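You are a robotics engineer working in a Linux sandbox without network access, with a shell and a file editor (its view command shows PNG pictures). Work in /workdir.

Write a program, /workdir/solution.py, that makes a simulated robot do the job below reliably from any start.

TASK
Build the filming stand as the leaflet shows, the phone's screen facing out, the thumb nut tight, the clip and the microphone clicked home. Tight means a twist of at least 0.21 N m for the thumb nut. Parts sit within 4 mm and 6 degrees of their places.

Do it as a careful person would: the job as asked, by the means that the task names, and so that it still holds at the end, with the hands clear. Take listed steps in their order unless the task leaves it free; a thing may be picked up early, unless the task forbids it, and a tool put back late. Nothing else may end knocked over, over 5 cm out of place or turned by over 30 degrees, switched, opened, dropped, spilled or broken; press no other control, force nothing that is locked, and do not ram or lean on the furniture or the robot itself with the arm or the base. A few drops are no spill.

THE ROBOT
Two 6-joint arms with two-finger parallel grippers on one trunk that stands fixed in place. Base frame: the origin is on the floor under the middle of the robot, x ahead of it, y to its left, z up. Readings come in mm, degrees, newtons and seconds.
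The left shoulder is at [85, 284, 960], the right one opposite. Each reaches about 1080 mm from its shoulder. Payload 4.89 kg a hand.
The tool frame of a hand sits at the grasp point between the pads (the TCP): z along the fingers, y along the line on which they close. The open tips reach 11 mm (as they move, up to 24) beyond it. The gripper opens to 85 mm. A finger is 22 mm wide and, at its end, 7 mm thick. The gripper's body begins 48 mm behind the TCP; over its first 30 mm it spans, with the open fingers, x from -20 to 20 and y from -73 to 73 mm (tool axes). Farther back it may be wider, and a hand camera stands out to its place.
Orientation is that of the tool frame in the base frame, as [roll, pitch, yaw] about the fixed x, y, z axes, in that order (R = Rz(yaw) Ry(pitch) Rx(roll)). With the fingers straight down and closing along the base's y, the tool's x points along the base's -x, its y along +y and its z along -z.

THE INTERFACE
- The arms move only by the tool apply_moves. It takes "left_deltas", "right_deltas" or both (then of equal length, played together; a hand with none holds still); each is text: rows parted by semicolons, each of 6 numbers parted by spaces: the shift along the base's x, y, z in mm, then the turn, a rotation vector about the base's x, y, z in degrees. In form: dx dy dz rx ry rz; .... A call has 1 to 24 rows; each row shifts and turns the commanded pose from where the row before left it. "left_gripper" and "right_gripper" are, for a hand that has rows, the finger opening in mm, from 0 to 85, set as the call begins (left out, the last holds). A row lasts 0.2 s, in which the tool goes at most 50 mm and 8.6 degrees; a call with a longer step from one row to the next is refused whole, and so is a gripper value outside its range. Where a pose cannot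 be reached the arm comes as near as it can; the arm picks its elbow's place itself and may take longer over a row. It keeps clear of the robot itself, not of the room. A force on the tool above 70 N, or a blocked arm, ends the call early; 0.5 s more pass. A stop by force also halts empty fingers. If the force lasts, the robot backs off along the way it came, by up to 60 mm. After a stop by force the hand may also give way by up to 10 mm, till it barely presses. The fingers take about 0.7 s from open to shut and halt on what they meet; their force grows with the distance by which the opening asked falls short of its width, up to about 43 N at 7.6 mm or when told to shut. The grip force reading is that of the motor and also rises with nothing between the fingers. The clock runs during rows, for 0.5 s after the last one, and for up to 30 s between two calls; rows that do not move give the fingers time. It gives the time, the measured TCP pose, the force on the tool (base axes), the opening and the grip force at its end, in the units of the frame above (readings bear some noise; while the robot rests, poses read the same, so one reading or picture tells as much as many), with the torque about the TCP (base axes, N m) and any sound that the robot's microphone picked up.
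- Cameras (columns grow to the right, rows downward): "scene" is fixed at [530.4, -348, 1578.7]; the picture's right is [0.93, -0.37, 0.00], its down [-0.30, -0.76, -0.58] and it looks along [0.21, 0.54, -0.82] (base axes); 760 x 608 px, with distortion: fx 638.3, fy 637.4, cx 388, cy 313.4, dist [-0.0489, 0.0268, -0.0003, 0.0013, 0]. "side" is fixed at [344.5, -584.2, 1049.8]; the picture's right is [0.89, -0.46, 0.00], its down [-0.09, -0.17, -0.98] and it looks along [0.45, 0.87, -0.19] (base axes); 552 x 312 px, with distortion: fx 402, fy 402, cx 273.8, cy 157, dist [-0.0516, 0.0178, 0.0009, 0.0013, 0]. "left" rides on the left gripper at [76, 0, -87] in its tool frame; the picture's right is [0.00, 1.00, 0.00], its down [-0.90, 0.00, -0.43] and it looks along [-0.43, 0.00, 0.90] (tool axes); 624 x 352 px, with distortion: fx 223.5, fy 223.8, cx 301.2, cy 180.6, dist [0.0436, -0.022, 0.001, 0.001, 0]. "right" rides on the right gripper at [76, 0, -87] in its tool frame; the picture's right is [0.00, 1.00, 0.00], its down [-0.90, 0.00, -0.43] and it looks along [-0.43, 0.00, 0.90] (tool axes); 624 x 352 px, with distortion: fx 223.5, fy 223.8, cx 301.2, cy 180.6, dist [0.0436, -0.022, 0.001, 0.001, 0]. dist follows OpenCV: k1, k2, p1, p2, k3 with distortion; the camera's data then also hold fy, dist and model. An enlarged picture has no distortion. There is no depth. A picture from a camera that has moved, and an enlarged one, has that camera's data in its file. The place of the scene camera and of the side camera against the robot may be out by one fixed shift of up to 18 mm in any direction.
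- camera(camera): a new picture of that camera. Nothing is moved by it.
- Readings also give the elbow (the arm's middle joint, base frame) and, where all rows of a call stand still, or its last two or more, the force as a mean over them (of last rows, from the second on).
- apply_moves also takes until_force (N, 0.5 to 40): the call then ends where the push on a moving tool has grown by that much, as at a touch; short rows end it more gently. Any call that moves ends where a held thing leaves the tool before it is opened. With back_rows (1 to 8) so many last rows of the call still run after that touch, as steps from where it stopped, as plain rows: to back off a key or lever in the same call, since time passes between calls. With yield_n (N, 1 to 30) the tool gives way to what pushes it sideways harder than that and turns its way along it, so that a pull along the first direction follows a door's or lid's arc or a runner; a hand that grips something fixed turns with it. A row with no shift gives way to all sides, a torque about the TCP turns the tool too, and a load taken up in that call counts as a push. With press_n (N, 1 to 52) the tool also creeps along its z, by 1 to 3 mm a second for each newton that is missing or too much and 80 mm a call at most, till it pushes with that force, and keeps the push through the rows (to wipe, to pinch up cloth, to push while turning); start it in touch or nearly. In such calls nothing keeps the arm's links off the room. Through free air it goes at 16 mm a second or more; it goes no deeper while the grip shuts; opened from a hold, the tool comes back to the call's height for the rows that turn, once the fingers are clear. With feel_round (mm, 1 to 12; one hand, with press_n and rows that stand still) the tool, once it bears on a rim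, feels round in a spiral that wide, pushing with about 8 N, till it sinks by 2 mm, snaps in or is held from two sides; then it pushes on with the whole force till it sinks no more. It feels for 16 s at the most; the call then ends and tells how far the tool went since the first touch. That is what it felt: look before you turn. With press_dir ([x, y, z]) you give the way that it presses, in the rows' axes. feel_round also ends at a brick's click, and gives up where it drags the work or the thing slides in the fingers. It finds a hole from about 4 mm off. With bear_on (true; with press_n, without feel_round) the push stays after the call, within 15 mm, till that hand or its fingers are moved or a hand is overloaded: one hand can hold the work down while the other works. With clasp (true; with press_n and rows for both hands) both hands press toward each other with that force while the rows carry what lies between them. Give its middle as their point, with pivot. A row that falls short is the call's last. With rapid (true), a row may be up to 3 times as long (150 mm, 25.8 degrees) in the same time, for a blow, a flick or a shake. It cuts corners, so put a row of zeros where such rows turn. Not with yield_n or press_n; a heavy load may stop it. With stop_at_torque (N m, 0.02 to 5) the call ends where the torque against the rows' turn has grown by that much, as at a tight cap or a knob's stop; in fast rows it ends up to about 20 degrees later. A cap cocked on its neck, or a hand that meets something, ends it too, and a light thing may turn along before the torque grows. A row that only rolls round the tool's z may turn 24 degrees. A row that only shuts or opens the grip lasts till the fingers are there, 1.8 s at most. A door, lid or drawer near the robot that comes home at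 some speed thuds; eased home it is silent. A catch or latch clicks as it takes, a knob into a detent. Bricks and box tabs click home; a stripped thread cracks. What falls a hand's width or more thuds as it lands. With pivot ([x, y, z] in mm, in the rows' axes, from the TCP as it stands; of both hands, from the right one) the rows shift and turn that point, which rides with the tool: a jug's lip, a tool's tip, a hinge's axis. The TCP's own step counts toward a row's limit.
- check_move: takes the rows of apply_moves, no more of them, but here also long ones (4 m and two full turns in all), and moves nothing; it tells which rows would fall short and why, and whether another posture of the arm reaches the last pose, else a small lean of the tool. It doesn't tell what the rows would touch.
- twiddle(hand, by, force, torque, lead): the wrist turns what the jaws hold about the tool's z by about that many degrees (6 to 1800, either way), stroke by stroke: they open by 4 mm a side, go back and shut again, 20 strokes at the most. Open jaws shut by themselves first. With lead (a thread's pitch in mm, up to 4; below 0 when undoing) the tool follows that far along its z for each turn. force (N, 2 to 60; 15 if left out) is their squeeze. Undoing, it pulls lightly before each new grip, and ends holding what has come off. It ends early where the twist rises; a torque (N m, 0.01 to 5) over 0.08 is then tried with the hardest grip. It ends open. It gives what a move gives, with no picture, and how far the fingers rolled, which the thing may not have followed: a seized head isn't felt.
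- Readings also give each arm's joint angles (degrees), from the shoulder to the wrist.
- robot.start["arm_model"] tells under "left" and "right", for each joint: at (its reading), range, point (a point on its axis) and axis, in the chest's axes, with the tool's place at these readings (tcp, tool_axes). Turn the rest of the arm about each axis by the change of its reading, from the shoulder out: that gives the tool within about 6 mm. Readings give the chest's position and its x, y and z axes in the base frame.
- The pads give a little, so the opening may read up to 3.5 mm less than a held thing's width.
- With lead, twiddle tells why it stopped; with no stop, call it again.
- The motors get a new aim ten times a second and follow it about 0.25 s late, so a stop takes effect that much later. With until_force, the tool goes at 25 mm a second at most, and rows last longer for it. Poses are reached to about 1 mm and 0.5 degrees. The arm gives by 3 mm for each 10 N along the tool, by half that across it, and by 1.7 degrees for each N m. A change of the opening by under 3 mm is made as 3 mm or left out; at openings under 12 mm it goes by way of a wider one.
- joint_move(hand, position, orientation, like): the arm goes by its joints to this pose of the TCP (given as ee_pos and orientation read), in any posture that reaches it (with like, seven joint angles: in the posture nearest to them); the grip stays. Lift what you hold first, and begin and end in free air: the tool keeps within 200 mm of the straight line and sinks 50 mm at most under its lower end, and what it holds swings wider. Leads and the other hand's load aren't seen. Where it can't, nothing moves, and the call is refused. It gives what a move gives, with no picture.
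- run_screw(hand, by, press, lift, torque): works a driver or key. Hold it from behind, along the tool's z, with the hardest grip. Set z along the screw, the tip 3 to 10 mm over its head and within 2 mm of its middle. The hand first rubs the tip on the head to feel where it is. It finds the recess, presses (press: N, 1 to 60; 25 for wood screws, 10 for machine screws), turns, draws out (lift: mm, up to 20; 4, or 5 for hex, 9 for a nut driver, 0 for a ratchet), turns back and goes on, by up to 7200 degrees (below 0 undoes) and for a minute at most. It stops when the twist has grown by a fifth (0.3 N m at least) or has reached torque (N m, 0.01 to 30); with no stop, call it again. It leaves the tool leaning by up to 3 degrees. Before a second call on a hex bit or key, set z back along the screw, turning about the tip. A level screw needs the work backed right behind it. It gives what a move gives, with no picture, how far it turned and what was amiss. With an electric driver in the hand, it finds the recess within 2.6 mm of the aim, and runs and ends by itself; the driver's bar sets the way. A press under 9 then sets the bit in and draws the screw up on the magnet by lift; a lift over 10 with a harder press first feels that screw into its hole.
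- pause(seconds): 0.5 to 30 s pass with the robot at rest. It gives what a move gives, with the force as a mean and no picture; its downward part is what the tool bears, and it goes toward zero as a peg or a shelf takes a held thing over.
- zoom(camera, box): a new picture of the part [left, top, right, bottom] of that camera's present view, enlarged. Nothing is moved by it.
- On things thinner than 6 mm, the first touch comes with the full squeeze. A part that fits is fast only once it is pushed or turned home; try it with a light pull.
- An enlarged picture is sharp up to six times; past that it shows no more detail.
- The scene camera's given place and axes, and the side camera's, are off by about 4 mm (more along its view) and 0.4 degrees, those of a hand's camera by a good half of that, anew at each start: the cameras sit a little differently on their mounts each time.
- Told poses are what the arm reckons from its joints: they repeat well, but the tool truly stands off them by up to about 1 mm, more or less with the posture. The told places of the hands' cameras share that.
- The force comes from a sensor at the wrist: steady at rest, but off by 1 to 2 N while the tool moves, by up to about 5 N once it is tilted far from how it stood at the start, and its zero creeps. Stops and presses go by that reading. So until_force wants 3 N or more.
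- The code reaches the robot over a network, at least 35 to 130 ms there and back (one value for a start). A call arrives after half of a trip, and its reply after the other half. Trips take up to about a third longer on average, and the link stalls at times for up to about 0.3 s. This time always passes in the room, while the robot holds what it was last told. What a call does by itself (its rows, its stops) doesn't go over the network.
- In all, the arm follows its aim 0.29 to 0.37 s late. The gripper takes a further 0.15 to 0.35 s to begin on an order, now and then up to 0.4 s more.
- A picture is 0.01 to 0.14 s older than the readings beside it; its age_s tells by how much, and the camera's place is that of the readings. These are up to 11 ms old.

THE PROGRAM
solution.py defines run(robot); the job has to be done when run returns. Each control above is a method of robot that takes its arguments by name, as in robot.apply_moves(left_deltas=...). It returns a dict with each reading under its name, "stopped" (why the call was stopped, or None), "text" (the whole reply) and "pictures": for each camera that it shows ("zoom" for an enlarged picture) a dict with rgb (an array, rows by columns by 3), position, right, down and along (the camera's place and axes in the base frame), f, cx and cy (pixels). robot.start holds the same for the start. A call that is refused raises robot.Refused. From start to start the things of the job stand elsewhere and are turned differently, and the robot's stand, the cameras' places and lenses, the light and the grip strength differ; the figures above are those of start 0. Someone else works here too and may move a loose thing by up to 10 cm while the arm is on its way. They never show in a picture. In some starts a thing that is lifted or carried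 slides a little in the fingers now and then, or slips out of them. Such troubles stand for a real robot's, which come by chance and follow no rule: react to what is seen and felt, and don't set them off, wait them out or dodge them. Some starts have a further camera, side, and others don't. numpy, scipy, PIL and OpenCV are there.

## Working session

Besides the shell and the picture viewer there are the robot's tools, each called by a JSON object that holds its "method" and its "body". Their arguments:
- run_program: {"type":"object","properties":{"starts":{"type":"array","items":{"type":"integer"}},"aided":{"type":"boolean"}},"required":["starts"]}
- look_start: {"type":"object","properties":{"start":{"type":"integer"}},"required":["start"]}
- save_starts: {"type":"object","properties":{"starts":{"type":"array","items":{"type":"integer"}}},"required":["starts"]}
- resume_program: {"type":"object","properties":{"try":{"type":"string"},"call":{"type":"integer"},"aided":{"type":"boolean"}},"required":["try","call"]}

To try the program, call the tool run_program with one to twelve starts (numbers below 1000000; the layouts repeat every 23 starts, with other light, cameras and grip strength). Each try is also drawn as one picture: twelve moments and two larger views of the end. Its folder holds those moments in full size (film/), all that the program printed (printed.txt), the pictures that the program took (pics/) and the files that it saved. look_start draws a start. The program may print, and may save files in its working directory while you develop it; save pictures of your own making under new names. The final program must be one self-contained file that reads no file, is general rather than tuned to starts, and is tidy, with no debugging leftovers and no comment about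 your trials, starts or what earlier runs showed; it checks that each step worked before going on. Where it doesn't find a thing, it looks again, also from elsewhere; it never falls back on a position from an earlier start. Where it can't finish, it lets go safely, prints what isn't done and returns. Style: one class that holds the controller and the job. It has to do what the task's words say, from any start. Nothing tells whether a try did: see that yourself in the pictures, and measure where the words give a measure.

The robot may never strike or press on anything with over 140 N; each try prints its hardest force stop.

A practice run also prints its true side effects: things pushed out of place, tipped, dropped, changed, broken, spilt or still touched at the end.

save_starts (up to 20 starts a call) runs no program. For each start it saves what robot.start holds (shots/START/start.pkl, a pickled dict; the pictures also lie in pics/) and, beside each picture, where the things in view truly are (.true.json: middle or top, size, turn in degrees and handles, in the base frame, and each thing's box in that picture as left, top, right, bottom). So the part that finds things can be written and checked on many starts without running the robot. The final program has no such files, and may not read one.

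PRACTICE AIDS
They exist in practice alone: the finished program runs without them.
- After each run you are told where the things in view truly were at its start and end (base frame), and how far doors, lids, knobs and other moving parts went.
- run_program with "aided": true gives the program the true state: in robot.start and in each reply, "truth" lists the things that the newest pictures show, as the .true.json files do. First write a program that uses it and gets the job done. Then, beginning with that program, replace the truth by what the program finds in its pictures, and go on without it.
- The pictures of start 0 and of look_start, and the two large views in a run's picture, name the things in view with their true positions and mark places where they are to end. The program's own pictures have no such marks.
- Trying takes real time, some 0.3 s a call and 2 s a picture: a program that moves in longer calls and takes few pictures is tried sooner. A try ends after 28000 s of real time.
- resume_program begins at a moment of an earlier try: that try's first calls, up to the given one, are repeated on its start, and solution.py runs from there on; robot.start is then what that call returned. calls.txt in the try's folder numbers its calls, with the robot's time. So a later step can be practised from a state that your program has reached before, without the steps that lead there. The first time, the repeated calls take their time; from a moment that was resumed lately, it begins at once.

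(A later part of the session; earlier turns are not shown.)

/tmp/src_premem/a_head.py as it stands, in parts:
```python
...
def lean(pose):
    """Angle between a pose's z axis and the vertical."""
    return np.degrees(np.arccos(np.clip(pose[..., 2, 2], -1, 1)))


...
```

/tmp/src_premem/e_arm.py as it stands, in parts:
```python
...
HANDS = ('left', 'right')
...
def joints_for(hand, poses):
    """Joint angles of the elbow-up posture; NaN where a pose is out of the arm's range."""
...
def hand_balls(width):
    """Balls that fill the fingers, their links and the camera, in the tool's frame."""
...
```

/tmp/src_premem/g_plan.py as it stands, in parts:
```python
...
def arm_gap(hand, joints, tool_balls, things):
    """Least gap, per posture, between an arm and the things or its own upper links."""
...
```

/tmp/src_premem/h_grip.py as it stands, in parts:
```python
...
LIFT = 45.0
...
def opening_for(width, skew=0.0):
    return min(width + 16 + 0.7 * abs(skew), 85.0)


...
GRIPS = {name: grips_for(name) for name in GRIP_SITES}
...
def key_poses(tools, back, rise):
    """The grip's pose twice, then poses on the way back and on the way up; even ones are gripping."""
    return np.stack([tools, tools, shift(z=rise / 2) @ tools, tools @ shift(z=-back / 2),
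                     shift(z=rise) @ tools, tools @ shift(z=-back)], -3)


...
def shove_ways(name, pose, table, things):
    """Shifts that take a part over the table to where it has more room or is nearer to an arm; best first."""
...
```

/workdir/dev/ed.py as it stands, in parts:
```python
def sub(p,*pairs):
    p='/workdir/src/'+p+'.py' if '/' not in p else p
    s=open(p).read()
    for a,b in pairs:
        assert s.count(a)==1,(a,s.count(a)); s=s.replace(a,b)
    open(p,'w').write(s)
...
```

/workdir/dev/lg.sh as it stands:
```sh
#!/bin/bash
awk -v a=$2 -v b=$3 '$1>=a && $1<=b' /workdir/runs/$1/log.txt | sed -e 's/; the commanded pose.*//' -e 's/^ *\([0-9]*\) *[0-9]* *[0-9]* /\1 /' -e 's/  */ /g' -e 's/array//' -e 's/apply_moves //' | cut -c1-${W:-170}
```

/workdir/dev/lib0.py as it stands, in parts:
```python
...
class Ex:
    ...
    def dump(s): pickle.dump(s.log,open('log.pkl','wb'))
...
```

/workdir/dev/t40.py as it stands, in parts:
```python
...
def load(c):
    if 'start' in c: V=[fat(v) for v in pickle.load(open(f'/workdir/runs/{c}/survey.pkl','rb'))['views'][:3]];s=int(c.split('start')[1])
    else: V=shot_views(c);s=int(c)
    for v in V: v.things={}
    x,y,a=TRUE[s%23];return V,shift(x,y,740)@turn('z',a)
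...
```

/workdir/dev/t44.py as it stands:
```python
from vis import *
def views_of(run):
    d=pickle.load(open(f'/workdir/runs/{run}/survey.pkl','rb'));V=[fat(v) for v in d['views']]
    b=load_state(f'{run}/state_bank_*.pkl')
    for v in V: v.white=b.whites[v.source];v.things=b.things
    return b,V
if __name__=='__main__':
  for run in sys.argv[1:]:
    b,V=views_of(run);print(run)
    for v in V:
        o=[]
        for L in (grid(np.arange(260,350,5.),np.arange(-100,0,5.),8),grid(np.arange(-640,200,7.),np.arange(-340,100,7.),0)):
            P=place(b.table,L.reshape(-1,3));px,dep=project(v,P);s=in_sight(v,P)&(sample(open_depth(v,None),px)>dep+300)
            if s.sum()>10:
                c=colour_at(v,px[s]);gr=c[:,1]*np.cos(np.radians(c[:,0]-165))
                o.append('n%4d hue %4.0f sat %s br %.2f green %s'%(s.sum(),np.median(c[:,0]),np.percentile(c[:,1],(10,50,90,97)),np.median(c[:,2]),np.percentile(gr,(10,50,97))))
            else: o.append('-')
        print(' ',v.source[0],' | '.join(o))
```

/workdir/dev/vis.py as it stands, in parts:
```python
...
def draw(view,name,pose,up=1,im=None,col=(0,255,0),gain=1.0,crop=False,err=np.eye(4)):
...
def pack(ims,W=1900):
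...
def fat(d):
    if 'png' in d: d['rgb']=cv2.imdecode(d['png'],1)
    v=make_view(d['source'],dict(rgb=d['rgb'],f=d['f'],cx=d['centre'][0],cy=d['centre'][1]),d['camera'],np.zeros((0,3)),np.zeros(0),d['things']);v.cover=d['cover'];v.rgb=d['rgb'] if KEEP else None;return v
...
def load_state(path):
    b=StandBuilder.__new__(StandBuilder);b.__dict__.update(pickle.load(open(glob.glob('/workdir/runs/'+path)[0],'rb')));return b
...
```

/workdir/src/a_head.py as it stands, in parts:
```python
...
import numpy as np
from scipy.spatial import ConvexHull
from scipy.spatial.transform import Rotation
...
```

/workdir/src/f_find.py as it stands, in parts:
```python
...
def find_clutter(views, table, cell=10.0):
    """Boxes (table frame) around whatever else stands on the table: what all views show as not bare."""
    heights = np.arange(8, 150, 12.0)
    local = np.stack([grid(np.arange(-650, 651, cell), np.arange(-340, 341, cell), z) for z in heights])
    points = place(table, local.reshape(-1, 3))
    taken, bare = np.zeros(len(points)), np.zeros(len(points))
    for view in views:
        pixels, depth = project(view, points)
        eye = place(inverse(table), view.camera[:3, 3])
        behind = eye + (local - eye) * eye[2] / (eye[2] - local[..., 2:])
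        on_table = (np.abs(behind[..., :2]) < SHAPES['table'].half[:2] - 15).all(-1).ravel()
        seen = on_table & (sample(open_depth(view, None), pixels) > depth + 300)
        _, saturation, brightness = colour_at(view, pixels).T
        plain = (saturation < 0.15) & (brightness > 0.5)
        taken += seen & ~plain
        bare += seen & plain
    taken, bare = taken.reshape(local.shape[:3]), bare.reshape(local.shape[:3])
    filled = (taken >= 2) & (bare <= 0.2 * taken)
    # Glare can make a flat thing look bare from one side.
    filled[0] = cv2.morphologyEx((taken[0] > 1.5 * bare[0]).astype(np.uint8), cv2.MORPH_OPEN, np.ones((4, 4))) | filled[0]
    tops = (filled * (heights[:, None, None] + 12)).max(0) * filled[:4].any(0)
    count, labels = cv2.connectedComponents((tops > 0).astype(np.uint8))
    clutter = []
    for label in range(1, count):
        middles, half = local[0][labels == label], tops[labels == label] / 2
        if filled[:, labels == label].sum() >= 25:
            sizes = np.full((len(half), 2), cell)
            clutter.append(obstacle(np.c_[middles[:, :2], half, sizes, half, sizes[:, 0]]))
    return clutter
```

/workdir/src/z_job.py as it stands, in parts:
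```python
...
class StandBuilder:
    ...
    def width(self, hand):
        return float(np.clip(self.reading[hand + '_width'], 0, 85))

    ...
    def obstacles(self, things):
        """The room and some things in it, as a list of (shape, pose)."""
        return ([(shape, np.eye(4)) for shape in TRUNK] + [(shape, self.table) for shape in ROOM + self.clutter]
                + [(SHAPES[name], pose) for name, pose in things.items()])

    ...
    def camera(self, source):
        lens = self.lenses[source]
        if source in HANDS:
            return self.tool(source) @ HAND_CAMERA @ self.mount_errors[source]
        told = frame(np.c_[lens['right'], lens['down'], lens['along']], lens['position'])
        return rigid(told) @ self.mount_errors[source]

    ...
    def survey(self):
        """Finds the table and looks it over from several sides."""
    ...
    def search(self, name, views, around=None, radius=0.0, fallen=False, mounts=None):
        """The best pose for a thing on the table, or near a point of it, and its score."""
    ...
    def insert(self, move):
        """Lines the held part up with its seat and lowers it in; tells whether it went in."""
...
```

View /workdir/dev/o.png

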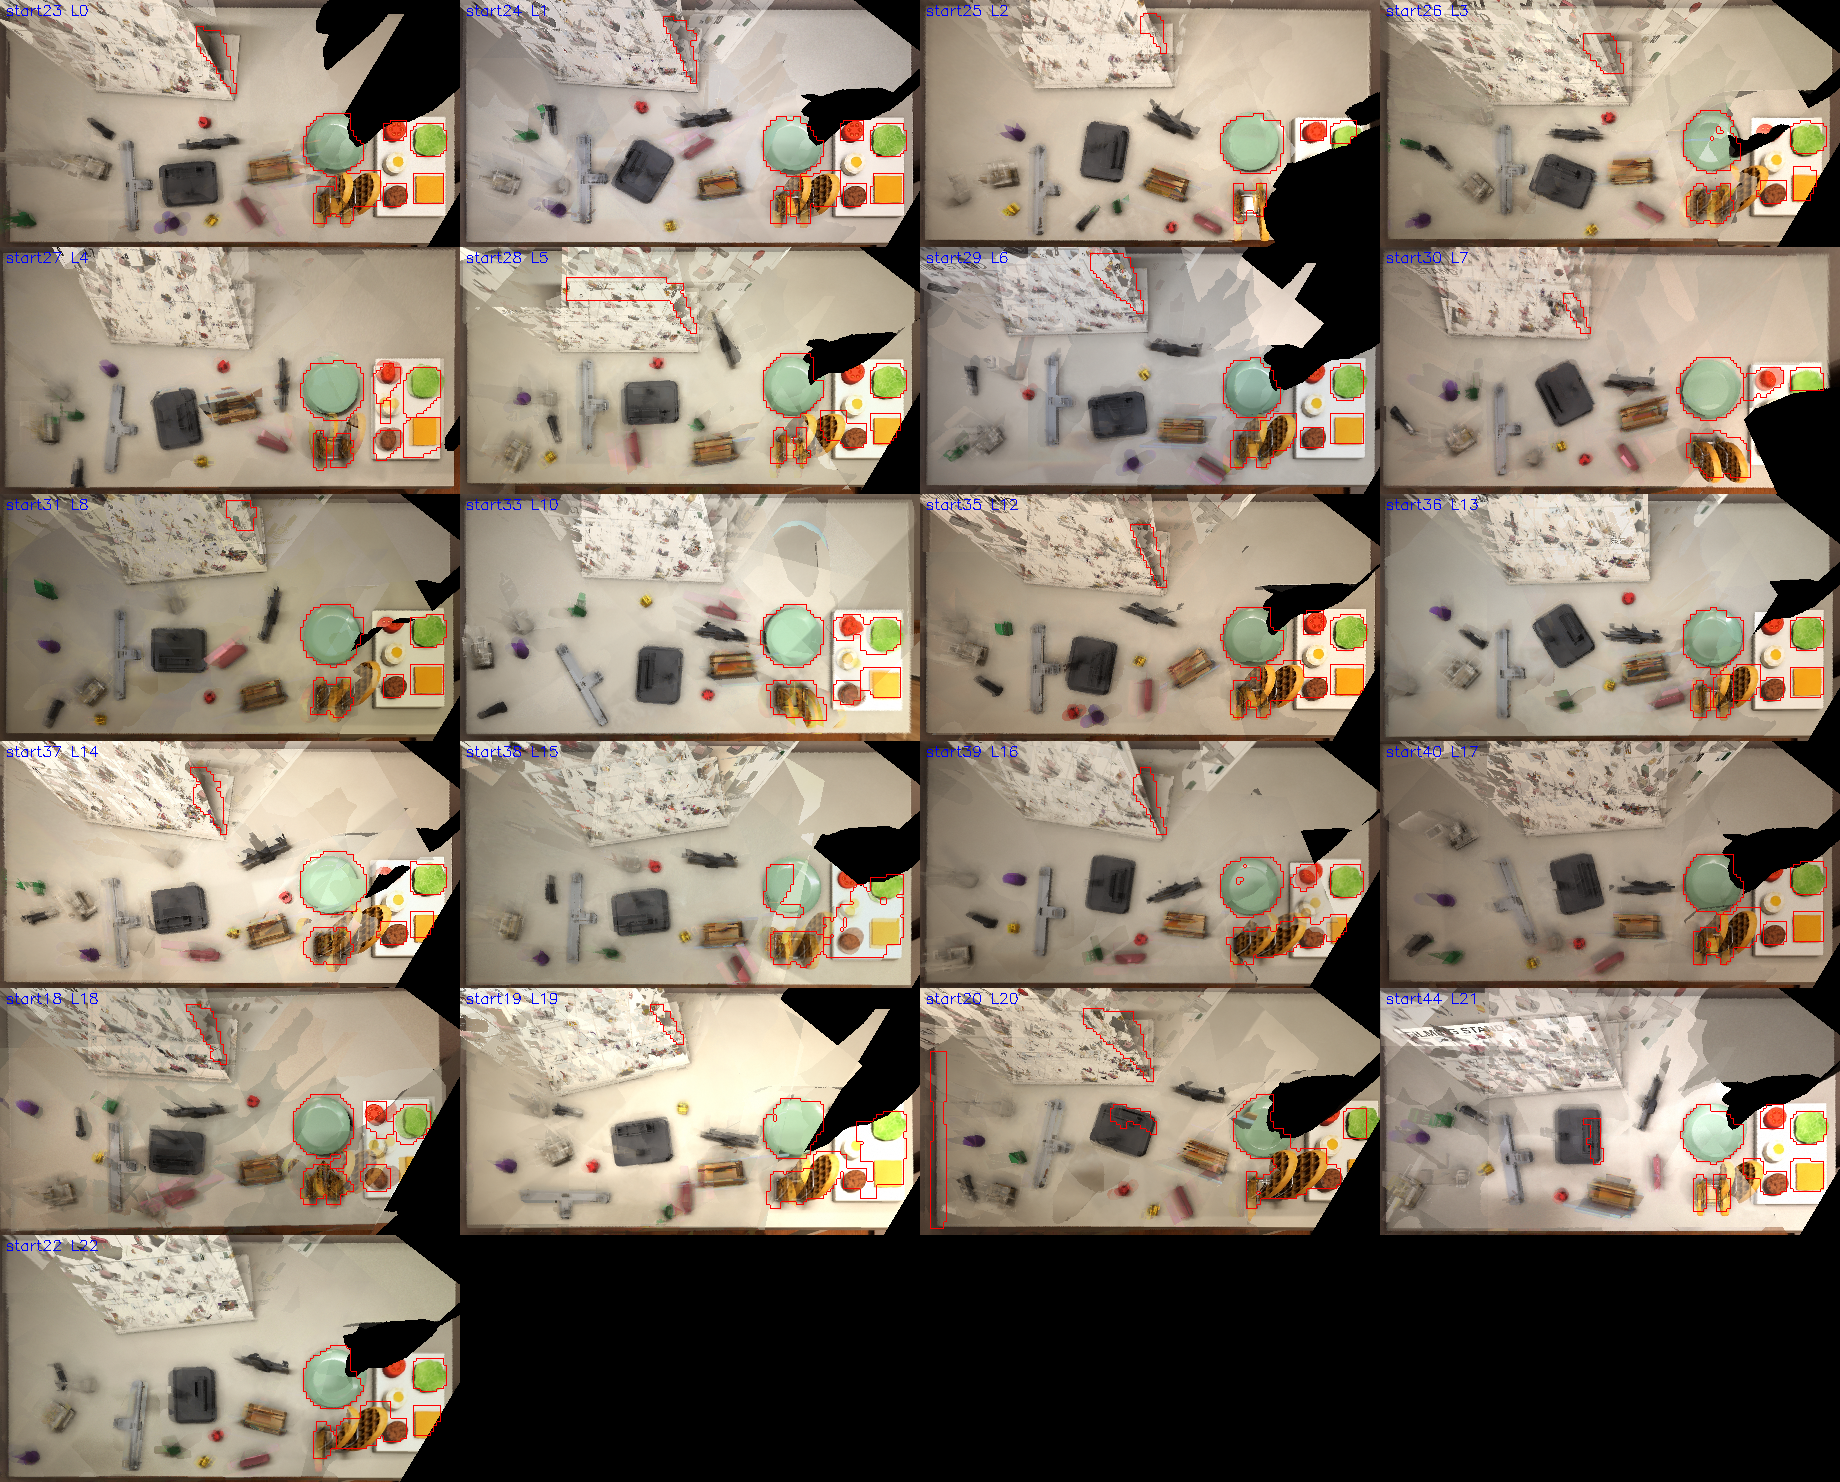

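```bash
cd /workdir; cat > /tmp/e2.py <<'EOF'
import sys; sys.path.insert(0,'/workdir/dev')
from ed import *
sub('f_find',
("""    filled[0] = cv2.morphologyEx((taken[0] > 1.5 * bare[0]).astype(np.uint8), cv2.MORPH_OPEN, np.ones((4, 4))) | filled[0]
""","""    filled[0] |= binary_opening(taken[0] >= bare[0].clip(1), np.ones((4, 4)))
"""),
)
sub('a_head',("from scipy.spatial import ConvexHull","from scipy.ndimage import binary_opening\nfrom scipy.spatial import ConvexHull"))
EOF
python /tmp/e2.py; cd dev; cat > t45.py <<'EOF'
from t43 import *
from t44 import views_of
R=[r.split('/')[-2] for r in sorted(glob.glob('/workdir/runs/02[2-5]*/survey.pkl')) if glob.glob(r[:-10]+'state_bank*')]
for r in R[int(sys.argv[1])::2]:
    b,V=views_of(r)
    try: old=pickle.load(open(f'w2_{int(r.split("start")[1])%23}.pkl','rb'))['things']
    except: old=None
    for v in V:
        v.camera=v.camera@b.mount_errors[v.source]
        if old: v.things=old
    C=find_clutter(V,b.table);B=np.vstack([c.boxes for c in C])
    plate=np.hypot(B[:,0]-305,B[:,1]+55)<95
    print(r,old is not None,'plate cells',plate.sum(),'others',[(c.boxes[:,:2].mean(0).round().tolist(),len(c.boxes),c.boxes[:,5].max()*2) for c in C if ((c.boxes[:,0]<190)&(c.boxes[:,1]<60)).any()])
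EOF
export OMP_NUM_THREADS=1; python t45.py 0 > /tmp/a0.txt & python t45.py 1; wait; cat /tmp/a0.txt; sed -n 1,80p ../src/b_shape.py
```

```text
022_start24 True plate cells 200 others []
022_start26 True plate cells 209 others []
023_start12 True plate cells 182 others []
023_start14 True plate cells 233 others []
023_start16 True plate cells 242 others []
024_start18 False plate cells 209 others []
024_start20 False plate cells 160 others [([-635.0, -105.0], 174, np.float64(68.0)), ([-53.0, -18.0], 47, np.float64(116.0))]
024_start22 False plate cells 209 others []
025_start27 True plate cells 235 others []
025_start29 True plate cells 203 others []
025_start31 True plate cells 231 others []
025_start36 True plate cells 216 others []
025_start38 True plate cells 209 others []
025_start44 False plate cells 183 others [([-45.0, -65.0], 45, np.float64(80.0))]
022_start23 True plate cells 198 others []
022_start25 True plate cells 244 others []
022_start33 True plate cells 231 others []
023_start13 True plate cells 215 others []
023_start15 True plate cells 232 others []
023_start17 True plate cells 234 others []
024_start19 False plate cells 224 others []
024_start21 False plate cells 239 others [([-41.0, -55.0], 56, np.float64(68.0))]
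024_start39 True plate cells 230 others []
025_start28 True plate cells 216 others []
025_start30 False plate cells 240 others []
025_start35 True plate cells 214 others []
025_start37 True plate cells 247 others []
025_start40 True plate cells 208 others []

# ---------------------------------------------------------------- solid models

def outline(width, depth, z, radius=0.0, steps=4):
    """Corner points of a level rectangle with rounded corners."""
    angles = np.linspace(0, np.pi / 2, steps + 1)
    x = width / 2 - radius + radius * np.cos(angles)
    y = depth / 2 - radius + radius * np.sin(angles)
    return np.vstack([np.c_[a * x, b * y, 0 * x + z] for a, b in product((-1, 1), repeat=2)])


def block(width, depth, low, high, x=0.0, y=0.0, radius=0.0, chamfer=0.0):
    """Upright prism, optionally with rounded corners and a chamfered top."""
    rings = [outline(width, depth, z, radius) for z in (low, high - chamfer)]
    rings.append(outline(width - 2 * chamfer, depth - 2 * chamfer, high, max(radius - chamfer, 0)))
    return np.vstack(rings) + [x, y, 0]


def pillow(width, depth, low, high, radius, y=0.0):
    """Box with all its edges rounded."""
    rings = []
    for angle in np.linspace(0, np.pi / 2, 5):
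        inset, rise = radius * (1 - np.cos(angle)), radius * (1 - np.sin(angle))
        rings += [outline(width - 2 * inset, depth - 2 * inset, z, radius - inset)
                  for z in (low + rise, high - rise)]
    return np.vstack(rings) + [0, y, 0]


def lathe(*profile, x=0.0):
    """Solid of revolution through (diameter, height) pairs."""
    return np.vstack([outline(d, d, z, d / 2, steps=8) for d, z in profile]) + [x, 0, 0]


def convex(points):
    """Face planes and edges (two ends, two face normals) of the hull of some points."""
    hull = ConvexHull(np.unique(np.round(points, 6), axis=0))
    edges = []
    for face, neighbours in enumerate(hull.neighbors):
        for corner, other in enumerate(neighbours):
            normals = hull.equations[[face, other], :3]
            if other > face and normals[0] @ normals[1] < 0.9999:
                edges.append([*hull.points[np.delete(hull.simplices[face], corner)], *normals])
    return SimpleNamespace(planes=np.unique(np.round(hull.equations, 4), axis=0),
                           edges=np.array(edges), corners=hull.points[hull.vertices])


def depth_inside(solid, points):
    return -(points @ solid.planes[:, :3].T + solid.planes[:, 3]).max(1)


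def contains(bodies, points):
    inside = np.zeros(len(points), bool)
    for solid, hole in bodies:
        inside |= (depth_inside(solid, points) > 0) & (hole is None or depth_inside(hole, points) < 0)
    return inside


def edge_samples(solid, spacing):
    """Rows of (point, tangent, one normal, the other normal, length) along all edges."""
    rows = []
    for start, end, one, other in solid.edges:
        length = np.linalg.norm(end - start)
        count = int(np.ceil(length / spacing))
        rows += [[*start + (end - start) * (i + 0.5) / count, *(end - start) / length,
                  *one, *other, length / count] for i in range(count)]
    return np.array(rows)


def model(*pieces, spacing=2.0):
    """Edge model of a union of convex pieces; a pair of pieces is a solid and its hole."""
    bodies = [(convex(p[0]), convex(p[1])) if isinstance(p, tuple) else (convex(p), None)
              for p in pieces]
    rows = np.vstack([edge_samples(s, spacing) for body in bodies for s in body if s is not None])
    point, tangent, one, other = (rows[:, i:i + 3] for i in (0, 3, 6, 9))
    sharp = (one * other).sum(1) < np.cos(np.radians(24))
    # An edge is real unless the material around it is solid, empty or one flat face.
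    middle, across = unit(one + other), unit(one - other)
    ring = np.array([contains(bodies, point + 0.2 * (np.cos(a) * middle + np.sin(a) * across))
                     for a in np.radians(np.arange(3, 360, 15))])
    filled = ring.sum(0)
```

```bash
cd /workdir; grep -h "pick_up <light" runs/0{19,2}*/log.txt -H | sed -e 's/runs.//' -e 's/.log.txt: *\([0-9]*\) *[0-9]* *[0-9]* */ \1 /' | grep -v 022_ | cut -c1-130; dev/lg.sh 021_start4 395 416; dev/lg.sh 020_start4 70 90;  dev/lg.sh 020_start9 75 92; dev/lg.sh 021_start9 385 400; dev/lg.sh 022_start25 35 55; dev/lg.sh 022_start26 1095 1112
```

```text
019_start0 364 pick_up <light left #8 seat> -> True F [-0.4 -0.2 -1.5] w 18.5/43
019_start1 324 pick_up <light left #7 seat> -> True F [-0.7 -0.8 -2.6] w 18.4/40
019_start2 291 FAIL pick_up <light right #8 seat> -> False 
019_start2 303 pick_up <light right #8 seat> -> True F [-0.4 -0.4 -0.9] w 18.4/38
020_start11 349 pick_up <light left #58 seat> -> True F [-0.1 -0.1 -0.9] w 72.1/41
020_start3 418 pick_up <light left #9 seat> -> True F [ 1.1 -0.4 -1.4] w 18.4/46
020_start5 377 pick_up <light left #58 seat> -> True F [-1.3 -0.4 -1.8] w 72.0/46
021_start10 323 pick_up <light right #9 seat> -> True F [ 0.1 -0.1 -1.7] w 18.5/43
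021_start4 171 pick_up <light left #58 [759.6 469.7]> -> True F [ 0.3 -0.6 -2.1] w 72.0/43
021_start4 381 pick_up <light left #6 seat> -> True F [ 0.4 -0.6 -2.3] w 18.5/44
021_start5 376 pick_up <light left #58 seat> -> True F [-1.1 -0.8 -1.9] w 72.0/46
021_start6 352 pick_up <light left #8 seat> -> True F [-0.5  1.  -1. ] w 18.4/41
021_start8 408 pick_up <light left #7 seat> -> True F [ 0.6  0.3 -1.3] w 18.4/37
021_start9 356 pick_up <light right #11 seat> -> True F [ 0.4  0.9 -1.8] w 18.5/39
023_start12 172 pick_up <light left #10 [ 695.6 -201.7]> -> True F [-0.7  0.3 -1.1] w 18.3/41
023_start12 379 pick_up <light left #6 seat> -> True F [ 1.  -0.5 -0.9] w 18.3/40
023_start13 375 pick_up <light left #5 seat> -> True F [ 0.9 -1.3  1.2] w 18.5/44
023_start14 211 pick_up <light left #9 [864.8 327.1]> -> True F [-0.1  0.1 -1.7] w 18.2/38
023_start14 437 pick_up <light left #5 seat> -> True F [ 0.5 -0.1 -2.2] w 18.2/38
023_start15 341 pick_up <light left #58 seat> -> True F [ 0.9  2.1 -0.8] w 72.0/46
023_start16 131 pick_up <light left #12 [668.3 346.1]> -> True F [ 1.5 -1.6  1.2] w 18.3/41
023_start16 155 pick_up <light left #8 [686.5 359.3]> -> True F [-1.6  1.6 -0.9] w 18.3/41
023_start16 416 pick_up <light left #4 seat> -> True F [ 1.6 -1.3  1.1] w 18.3/41
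023_start17 416 pick_up <light left #65 seat> -> True F [ 1.6 -1.4  0.8] w 72.0/47
024_start18 429 pick_up <light left #10 seat> -> True F [-0.1  0.7 -1.1] w 18.4/47
024_start19 359 pick_up <light left #8 seat> -> True F [ 0.6 -0.4 -0.9] w 18.4/43
024_start20 342 pick_up <light left #63 seat> -> True F [ 0.1  1.2 -1.6] w 72.0/42
024_start21 163 pick_up <light left #14 [670.2 117.5]> -> True F [ 1.8  1.5 -1. ] w 18.2/43
024_start22 156 pick_up <light left #8 [764.3 380.7]> -> True F [ 0.1  0.5 -2.1] w 18.4/52
024_start22 390 pick_up <light left #5 seat> -> True F [ 1.5  1.2 -0.5] w 18.4/52
024_start39 174 pick_up <light left #13 [720.3 -60.1]> -> True F [-1.   0.1 -2.4] w 18.4/42
024_start39 406 pick_up <light left #63 seat> -> True F [-0.8 -0.1 -2.9] w 56.8/2
024_start39 445 pick_up <light left #63 seat> -> True F [-0.9  0.1 -3.3] w 72.0/42
025_start27 183 pick_up <light left #58 [759.6 481.7]> -> True F [-1.4  1.9  0. ] w 72.0/39
025_start27 392 pick_up <light left #6 seat> -> True F [-2.2  0.3 -1.7] w 18.4/40
025_start28 396 pick_up <light left #58 seat> -> True F [ 0.   0.1 -1.4] w 72.0/50
025_start29 348 pick_up <light left #8 seat> -> True F [-0.5 -0.1 -1.4] w 18.5/48
025_start30 292 pick_up <light right #9 seat> -> True F [ 0.5  0.6 -1.1] w 18.5/41
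025_start31 409 pick_up <light left #7 seat> -> True F [ 0.3 -0.5 -0.5] w 18.2/47
025_start35 166 pick_up <light left #10 [ 695.6 -201.7]> -> True F [ 0.6  0.2 -0.9] w 18.4/42
025_start35 401 pick_up <light left #6 seat> -> True F [ 1.1  0.3 -1.7] w 18.4/42
025_start36 389 pick_up <light left #5 seat> -> True F [ 0.1 -0.3 -1.1] w 18.5/52
025_start37 238 pick_up <light left #9 [864.8 321.1]> -> True F [-0.3 -1.  -1.1] w 18.4/41
025_start37 505 pick_up <light left #5 seat> -> True F [-0.4 -0.1 -1.9] w 18.4/41
025_start38 544 pick_up <light left #58 seat> -> True F [-4.2 -0.7 -1.7] w 72.0/36
025_start40 446 pick_up <light left #67 seat> -> True F [0.4 2.2 0.6] w 72.0/45
025_start44 176 pick_up <light left #14 [676.2 111.5]> -> True F [3.5 0.2 0.1] w 18.5/42
025_start44 442 pick_up <light left #5 seat> -> True F [ 1.3  0.1 -0.6] w 18.5/42
397 >> follow stopped in row 12 (left hand): touch
397 lower -> 0.50 F [0. 0.6 1.4] w 18.5/44
402 fit39 light lrs sup 0.60/1284 [ 0.1 0.9 -0.1 0.1 0.3 -0.1] err [1.1 0.8 0.9] yaw -0.3 tilt 0.4/0
402 fit39 bar lrs sup 0.75/106 [ 0.3 -0.6 -0. -0. 0. -0.3] err [0.3 0.7 1.1] yaw -0.4 tilt 0.3/0
402 offset light -> [-0.1 1.6 -0. 0.1 0.3 0.2] 
402 bring battery
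402 carry <battery left #26 seat>
406 fit40 battery lr sup 0.72/118 [ 0.8 1.8 0.1 -0. 0.1 0.7] err [1.1 2.3 0.2] yaw 0.3 tilt 0.0/0
408 check battery old 0.72 new 0.72 merit 0.50 d 1
413 pick_up <battery left #26 seat> -> True F [0.7 0. 1. ] w 38.0/44
414 >> follow heard: thud | stopped in row 9 (left hand): the held thing left the tool
414 FAIL travel left -> False 
415 FAIL travel left -> False 
415 FAIL reach left -> False 
415 FAIL come_over <battery left #26 seat> -> False 
415 FAIL put_on <battery left #26 seat> -> False 
415 give_up <battery left #26 seat>
74 fit5 pole lrs sup 0.63/1005 [-1.1 1.4 0. 0. 0. 0.1] err [-0.4 2.2 0.1] yaw -0.2 tilt 0.0/0
76 check pole old 0.61 new 0.65 merit 0.55 d 1
85 >> follow stopped in row 6 (left hand): the held thing left the tool
85 pick_up <pole left #16 seat> -> True F [ 0.6 -0.6 -0.7] w 12.0/43
86 FAIL come_over <pole left #16 seat> -> False 
86 FAIL put_on <pole left #16 seat> -> False 
88 look_for pole [846. 150.6 967.6]
79 fit5 pole rs sup 0.64/648 [ 1.6 1.1 0. -0. 0. 0.7] err [1.4 0.9 0.1] yaw -0.1 tilt 0.1/0
81 check pole old 0.68 new 0.65 merit 0.59 d 1
87 pick_up <pole right #23 seat> -> True F [ 0.8 0.3 -0.4] w 24.1/39
88 >> follow stopped in row 4 (right hand): the held thing left the tool
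88 FAIL travel right -> False 
88 FAIL reach right -> False 
88 FAIL come_over <pole right #23 seat> -> False 
88 FAIL put_on <pole right #23 seat> -> False 
90 look_for pole [1027. -228.7 997.3]
386 check battery old 0.73 new 0.73 merit 0.72 d 1
395 pick_up <battery right #24 seat> -> True F [-1.1 -0.1 -0.5] w 38.0/39
396 >> follow stopped in row 4 (right hand): the held thing left the tool
396 FAIL travel right -> False 
398 FAIL travel right -> False 
398 FAIL reach right -> False 
398 FAIL come_over <battery right #24 seat> -> False 
398 FAIL put_on <battery right #24 seat> -> False 
398 give_up <battery right #24 seat>
36 choose_site -> None 
36 bring bank
36 carry <bank right #24 seat>
41 fit1 bank lrs sup 0.75/333 [-0.3 0.1 0. 0. 0. 0. ] err [-0.6 0.2 -0.2] yaw -0.0 tilt 0.0/0
43 check bank old 0.71 new 0.71 merit 0.60 d 0
52 >> follow stopped in row 6 (right hand): the held thing left the tool
52 pick_up <bank right #24 seat> -> True F [0.2 0.8 0.2] w 0.0/31
52 FAIL travel right -> False 
54 FAIL travel right -> False 
54 FAIL reach right -> False 
54 FAIL come_over <bank right #24 seat> -> False 
54 FAIL put_on <bank right #24 seat> -> False 
54 give_up <bank right #24 seat>
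1099 fit118 mic lrs sup 0.69/607 [-0.1 -0.4 -0.2 0.1 -0.1 0.1] err [-0.4 -0.9 -0.2] yaw 0.0 tilt 93.7/94
1101 check mic old 0.65 new 0.63 merit 0.66 d 1
1110 >> follow stopped in row 6 (left hand): the held thing left the tool
1110 pick_up <mic left #17 seat> -> True F [-0.5 -0.3 -0.1] w 0.0/30
1110 FAIL travel left -> False 
1112 FAIL travel left -> False 
1112 FAIL reach left -> False 
1112 FAIL come_over <mic left #17 seat> -> False 
1112 FAIL put_on <mic left #17 seat> -> False 
1112 give_up <mic left #17 seat>
```

```bash
cd /workdir/dev; cat > t46.py <<'EOF'
from vis import *
d=pickle.load(open('/workdir/runs/025_start40/search041.pkl','rb'));V=[fat(v) for v in d['views']]
for v,w in zip(V,d['views']): v.white=w['white']
b=load_state('025_start40/state_light_430.pkl');b.things=dict(d['things'])
pose,s=b.search('light',V,*d['a'],**d['k']);print(pose,s);pickle.dump(pose,open('p40.pkl','wb'))
ims=[cv2.resize(draw(v,'light',pose,gain=0.8),None,fx=0.8,fy=0.8) for v in V]+[cv2.imread('/workdir/runs/025_start40/film/11_911s.png')[...,::-1]]
cv2.imwrite('o.png',pack(ims,1300)[...,::-1])
EOF
OMP_NUM_THREADS=1 python t46.py; sed -n 1,65p ../src/c_parts.py
```

```text
[[ -0.01   0.69   0.72 974.  ]
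 [ -0.    -0.72   0.69  29.32]
 [  1.     0.     0.   777.89]
 [  0.     0.     0.     1.  ]] 0.5443919702415911

# ---------------------------------------------------------------- the parts
# Each part stands on z = 0 the way it is mounted, its length along x and its front toward -y.

def wall(x, y, z, bevel=None):
    """Box between pairs of limits; bevel = (axis, end, width, height) cuts a lead-in at its top."""
    corners = np.array(list(product(x, y, z)), float)
    if bevel is None:
        return corners
    axis, end, width, height = bevel
    limits = (x, y)[axis]
    cut = (corners[:, axis] == limits[end]) & (corners[:, 2] == z[1])
    lower, inner = corners[cut] - [0, 0, height], corners[cut].copy()
    inner[:, axis] += width * np.sign(limits[1 - end] - limits[end])
    return np.vstack([corners[~cut], lower, inner])


def both_ends(*pieces):
    return [piece * [side, 1, 1] for piece in pieces for side in (1, -1)]


SHAPES = {
    'base': model(
        block(160, 125, 2.1, 16, radius=18),
        (block(99.3, 29.4, 16, 33.5, y=-36, radius=3), block(94.1, 24.1, 16, 33.5, y=-36)),
        block(21.7, 14.7, 16, 70.9, y=30, chamfer=1.3), spacing=3),
    'bank': model(pillow(91.85, 21.7, 0, 60, 4)),
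    'pole': model(
        block(39.7, 31.7, 0, 57, radius=4.4), block(31.9, 24, 57, 119.9, radius=3),
        block(23.7, 11.8, 119.9, 131.4, chamfer=1.35), lathe((7.85, 131.4), (7.85, 141.4), (6, 144))),
    'bar': model(
        (block(265.6, 29.7, 0, 11.9, y=24.6, radius=9), block(24.8, 12.3, 0, 11.9, y=24.6)),
        np.vstack([block(32, 21, 0, 11.9, y=-28.8, radius=8), block(32, 2, 0, 11.9, y=8.75)]),
        block(20, 8.7, 11.9, 28, y=-23.4, chamfer=1.0),
        block(19.5, 10, 11.9, 28, x=114, y=24.6, chamfer=1.0),
        lathe((6, 11.9), (6, 31), (3.5, 34), x=-114) + [0, 24.6, 0], spacing=2.5),
    'nut': model((lathe((31.7, 5.3), (31.7, 17)), lathe((9.3, 5.3), (9.3, 17))),
                 lathe((26, 0), (26, 5.3)), spacing=1.5),
    'cradle': model(
        block(40, 28, 0, 17.5, radius=4), block(156, 16.8, 17.5, 23.4), block(31.5, 7.7, 17.5, 94.5, y=9.5),
        block(17.8, 7, 94.5, 108.2, y=9.5, chamfer=1),
        *both_ends(wall((74.3, 78), (-8.4, 8.4), (23.4, 47.5), (0, 0, 2, 3)),
                   wall((64.7, 74.3), (-8.4, -4.65), (23.4, 47.5), (1, 1, 2, 3)),
                   wall((64.7, 74.3), (4.65, 8.4), (23.4, 47.5), (1, 0, 2, 3)))),
    'phone': model(pillow(147, 7.4, 0, 70.7, 3)),
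    'clip': model(
        (block(27.8, 15.9, 0, 15.6, y=5.5, radius=3), block(18.9, 8.4, 0, 15.6, y=5.5)),
        pillow(27.8, 11.6, 0, 11.6, 1.8, y=-7.65), spacing=1.5),
    'light': model(
        block(50, 44, 0, 18, y=-0.7, radius=4), block(76, 55, 18, 21.1),
        np.vstack([block(71.7, 18.4, 21.1, 67.6, y=-8.55), block(66, 12.6, 67.6, 73.3, y=-8.55)]),
        (block(46.2, 27, 21.1, 43.6, y=14.1), block(39.1, 21.1, 21.1, 43.6, y=14.1)),
        *both_ends(wall((32.75, 38), (-27.5, -17.75), (21.1, 57.7), (0, 0, 3.3, 6)),
                   wall((26.85, 32.75), (-27.5, -22.4), (21.1, 57.7), (1, 1, 3.3, 6)))),
    'battery': model(pillow(38, 19.6, 0, 55.7, 3)),
    'filter': model(pillow(64.2, 2.7, 0, 61.85, 0.7)),
    'mic': model(lathe((27.7, 0), (27.7, 11.7)), lathe((18, 11.7), (18, 57.7)),
                 lathe((17.1, 57.7), (17.1, 79.9), (12.2, 83.7))),
    'foam': model(lathe((36, 0), (36, 29), (35.2, 33.5), (33, 38), (29.2, 41.8), (24, 44.7), (17, 46.3), (8, 47))),
    'rest': model(
        wall((-60, 60), (-35, 35), (0, 6)), wall((-60, 60), (-35, -25), (6, 22)),
        wall((-60, 60), (-15, 17), (6, 22)), wall((-60, 60), (22, 35), (6, 22)), spacing=3),
    'leaflet': model(wall((-210, 210), (0, 2), (0, 299)), spacing=8),
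    'table': model(wall((-670, 670), (-355, 355), (-1, 0)), spacing=10),
}
```

View /workdir/dev/o.png

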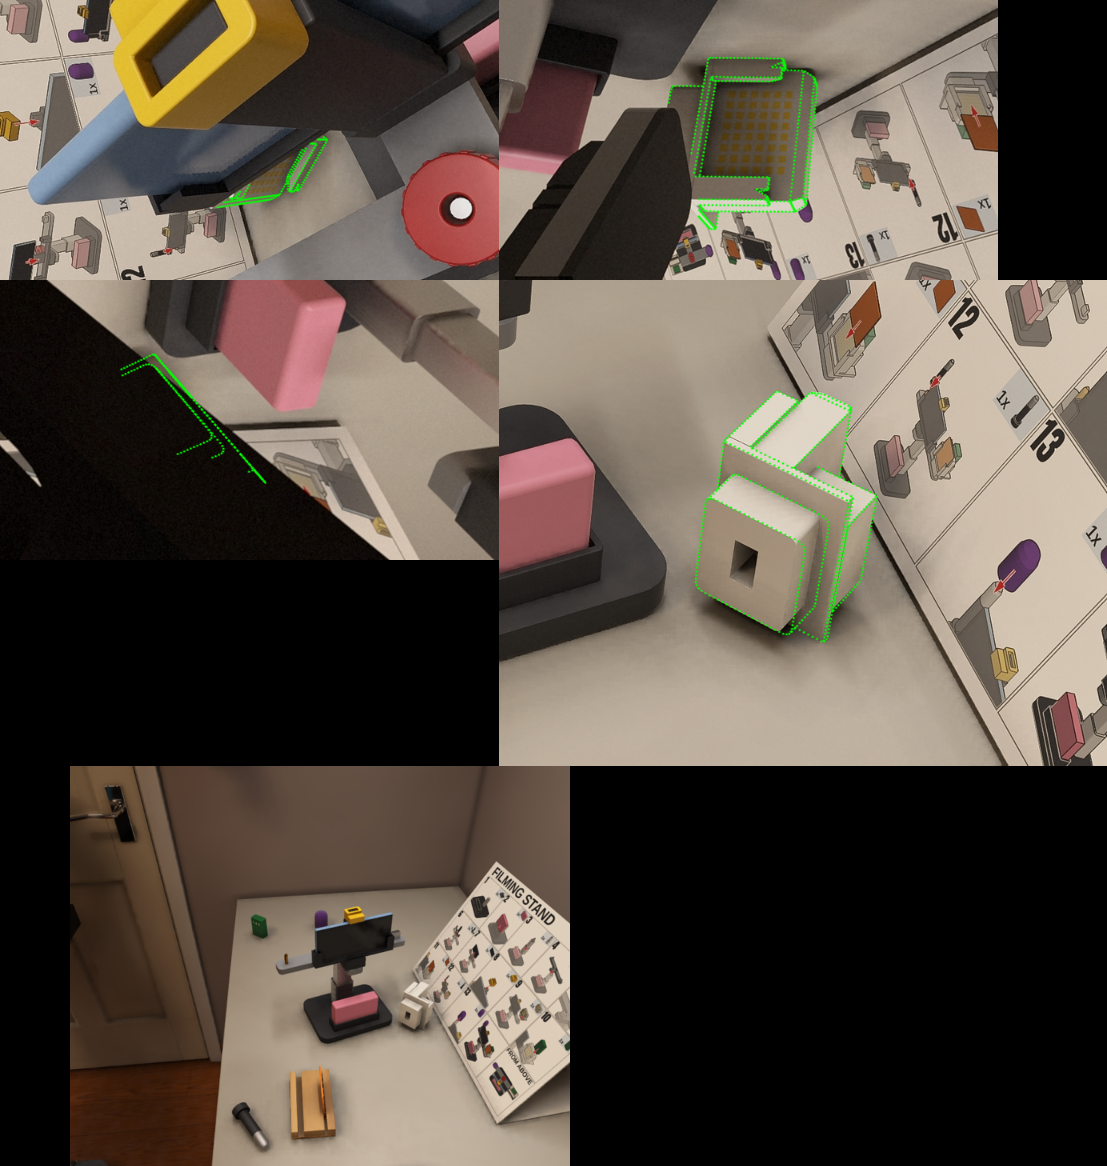

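```bash
cd /workdir/dev; sed -n 80,165p ../src/b_shape.py; cat > t47.py <<'EOF'
from vis import *
d=pickle.load(open('/workdir/runs/025_start40/search041.pkl','rb'))
b=load_state('025_start40/state_light_430.pkl');b.things=dict(d['things']);pose=pickle.load(open('p40.pkl','rb'))
name='light';things=b.obstacles(b.things);names=['trunk']*2+['table','back','side','door']+['clutter']*len(b.clutter)+list(b.things)
g=GRIPS[name]
for hand in HANDS:
    tools=pose@g.pose;ok=(180-lean(tools)<92)&(np.abs(tools[:,2,1])<0.3);J=joints_for(hand,key_poses(tools,g.back,LIFT))
    print(hand,'ok',ok.sum(),'reach',(ok&np.isfinite(J).all((1,2))).sum())
    for i in np.flatnonzero(ok&np.isfinite(J).all((1,2))):
        gaps=np.array([arm_gap(hand,J[i],hand_balls(opening_for(g.width[i])),[t]) for t in things])
        print('  ',i,g.width[i],'lean %.0f'%(180-lean(tools[i])),{names[k]:gaps[k].round().tolist() for k in range(len(things)) if gaps[k].min()<1})
W=shove_ways(name,pose,b.table,things);print(len(W),W[:10])
EOF
OMP_NUM_THREADS=1 python t47.py
```

```text
    filled = ring.sum(0)
    real = (filled > 0) & (filled < len(ring)) & (~sharp | (2 * filled != len(ring)))
    corners = np.vstack([solid.corners for solid, _ in bodies])
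    return SimpleNamespace(
        bodies=bodies, point=point[real], tangent=tangent[real], one=one[real], other=other[real],
        sharp=sharp[real], weight=rows[real, 12] / spacing, corners=corners, templates={},
        middle=(corners.min(0) + corners.max(0)) / 2, half=np.ptp(corners, axis=0) / 2,
        boxes=np.array([rounded_box(solid.corners) for solid, _ in bodies]))


def rounded_box(corners):
    """Middle, half sizes and radius of the upright edges of the box around some points."""
    middle, half = (corners.min(0) + corners.max(0)) / 2, np.ptp(corners, axis=0) / 2
    gap = half[:2].sum() - np.abs(corners - middle)[:, :2].sum(1).max()
    return np.r_[middle, half, min(gap / (2 - np.sqrt(2)), *half[:2])]


def crossing(solid, points, rays, grow):
    """Distances along the rays at which they enter and leave a convex solid."""
    gap = points @ solid.planes[:, :3].T + solid.planes[:, 3] - grow
    rate = rays @ solid.planes[:, :3].T + 1e-9
    distance = -gap / rate
    return (np.where(rate < 0, distance, 0).max(1).clip(0), np.where(rate > 0, distance, 1e9).min(1))


def hidden(shape, points, eye, grow=-0.05):
    """Which points the shape hides from the eye, all given in the shape's frame."""
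    rays = unit(eye - points)
    near = np.linalg.norm(np.cross(shape.middle - points, rays), axis=1) < np.linalg.norm(shape.half) + 1
    points, rays, blocked = points[near], rays[near], np.zeros(len(points), bool)
    for solid, hole in shape.bodies if near.any() else ():
        enter, leave = crossing(solid, points, rays, grow)
        through = leave > enter
        if hole is not None:
            first, last = crossing(hole, points, rays, 0.02)
            through &= (enter < first) | (leave > last)
        blocked[near] |= through
    return blocked


def visible(shape, eye):
    """Indices of the edge samples that show from the eye, given in the shape's frame."""
    rays = eye - shape.point
    rim = (rays * shape.one).sum(1) * (rays * shape.other).sum(1) < 0
    index = np.flatnonzero(shape.sharp | rim)
    return index[~hidden(shape, shape.point[index], eye)]


def box_gaps(boxes, points):
    """Signed distance of each point from the nearest of some rounded boxes."""
    if len(points) * len(boxes) > 20000:
        return np.concatenate([box_gaps(boxes, half) for half in np.array_split(points, 2)])
    beyond = np.abs(points[:, None] - boxes[:, :3]) - boxes[:, 3:6]
    x, y, z = beyond[..., 0] + boxes[:, 6], beyond[..., 1] + boxes[:, 6], beyond[..., 2]
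    side = np.hypot(x.clip(0), y.clip(0)) + np.maximum(x, y).clip(None, 0) - boxes[:, 6]
    return (np.hypot(side.clip(0), z.clip(0)) + np.maximum(side, z).clip(None, 0)).min(1)


def clearance(centres, radii, things, far=30.0):
    """Least gap, up to far, between each set of balls and a list of (shape, pose)."""
    gaps, radii = np.full(centres.shape[:-1], far), np.broadcast_to(radii, centres.shape[:-1])
    flat = centres.reshape(-1, 3)
    low, high = flat.min(0, initial=1e6) - radii.max(initial=0), flat.max(0, initial=-1e6) + radii.max(initial=0)
    for shape, pose in things:
        middle, half = place(pose, shape.middle), np.abs(pose[:3, :3]) @ shape.half + far
        if (middle + half > low).all() and (middle - half < high).all():
            local = place(inverse(pose), flat).reshape(centres.shape)
            beyond = np.abs(local - shape.middle) - shape.half
            near = np.maximum(np.maximum(beyond[..., 0], beyond[..., 1]), beyond[..., 2]) < radii + far
            gaps[near] = np.minimum(gaps[near], box_gaps(shape.boxes, local[near]) - radii[near])
    return gaps.min(-1)


def obstacle(boxes):
    """A shape that is only to be kept clear of, from rows of rounded boxes."""
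    low, high = (boxes[:, :3] - boxes[:, 3:6]).min(0), (boxes[:, :3] + boxes[:, 3:6]).max(0)
    return SimpleNamespace(boxes=boxes, middle=(low + high) / 2, half=(high - low) / 2)


def spread_out(points, count):
    """Indices of some points that cover them all evenly."""
    chosen, distance = [], np.full(len(points), np.inf)
    for _ in range(count):
        chosen.append(distance.argmax())
        distance = np.minimum(distance, np.linalg.norm(points - points[chosen[-1]], axis=1))
    return np.array(chosen)
left ok 26 reach 0
right ok 26 reach 7
   106 44.0 lean 30 {'bank': [-2.0, -2.0, 19.0, 14.0, 27.0, 20.0]}
   107 44.0 lean 30 {'bank': [-2.0, -2.0, 19.0, 14.0, 27.0, 20.0]}
   108 44.0 lean 45 {'clutter': [-14.0, -14.0, -5.0, 1.0, 11.0, 18.0], 'bank': [-2.0, -2.0, 13.0, 11.0, 25.0, 17.0]}
   109 44.0 lean 45 {'clutter': [-14.0, -14.0, -5.0, 1.0, 11.0, 18.0], 'bank': [-2.0, -2.0, 13.0, 11.0, 25.0, 17.0]}
   110 44.0 lean 60 {'clutter': [-30.0, -30.0, -30.0, -18.0, -30.0, -2.0], 'rest': [-17.0, -17.0, 6.0, -5.0, 28.0, 8.0], 'filter': [-24.0, -24.0, -15.0, -7.0, -1.0, 11.0], 'bank': [-2.0, -2.0, 3.0, 8.0, 21.0, 18.0]}
   111 44.0 lean 60 {'clutter': [-30.0, -30.0, -30.0, -18.0, -30.0, -2.0], 'rest': [-17.0, -17.0, 6.0, -5.0, 28.0, 8.0], 'filter': [-24.0, -24.0, -15.0, -7.0, -1.0, 11.0], 'bank': [-2.0, -2.0, 3.0, 8.0, 21.0, 18.0]}
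   113 44.0 lean 75 {'table': [-75.0, -75.0, -53.0, -69.0, -30.0, -63.0], 'clutter': [-40.0, -40.0, -40.0, -23.0, -40.0, -4.0], 'rest': [-60.0, -60.0, -58.0, -54.0, -52.0, -50.0], 'filter': [-57.0, -57.0, -45.0, -41.0, -46.0, -24.0], 'bank': [0.0, 0.0, 1.0, 11.0, 9.0, 20.0], 'mic': [25.0, 25.0, 21.0, 3.0, 23.0, -19.0]}
19 [array([ -70.  , -121.24,    0.  ]), array([-98.99, -98.99,   0.  ]), array([ -36.23, -135.23,    0.  ]), array([-23.29, -86.93,   0.  ]), array([-45.  , -77.94,   0.  ]), array([-12.94, -48.3 ,   0.  ]), array([  -0., -140.,    0.]), array([ -0., -90.,   0.]), array([-25. , -43.3,   0. ]), array([ -0., -50.,   0.])]
```

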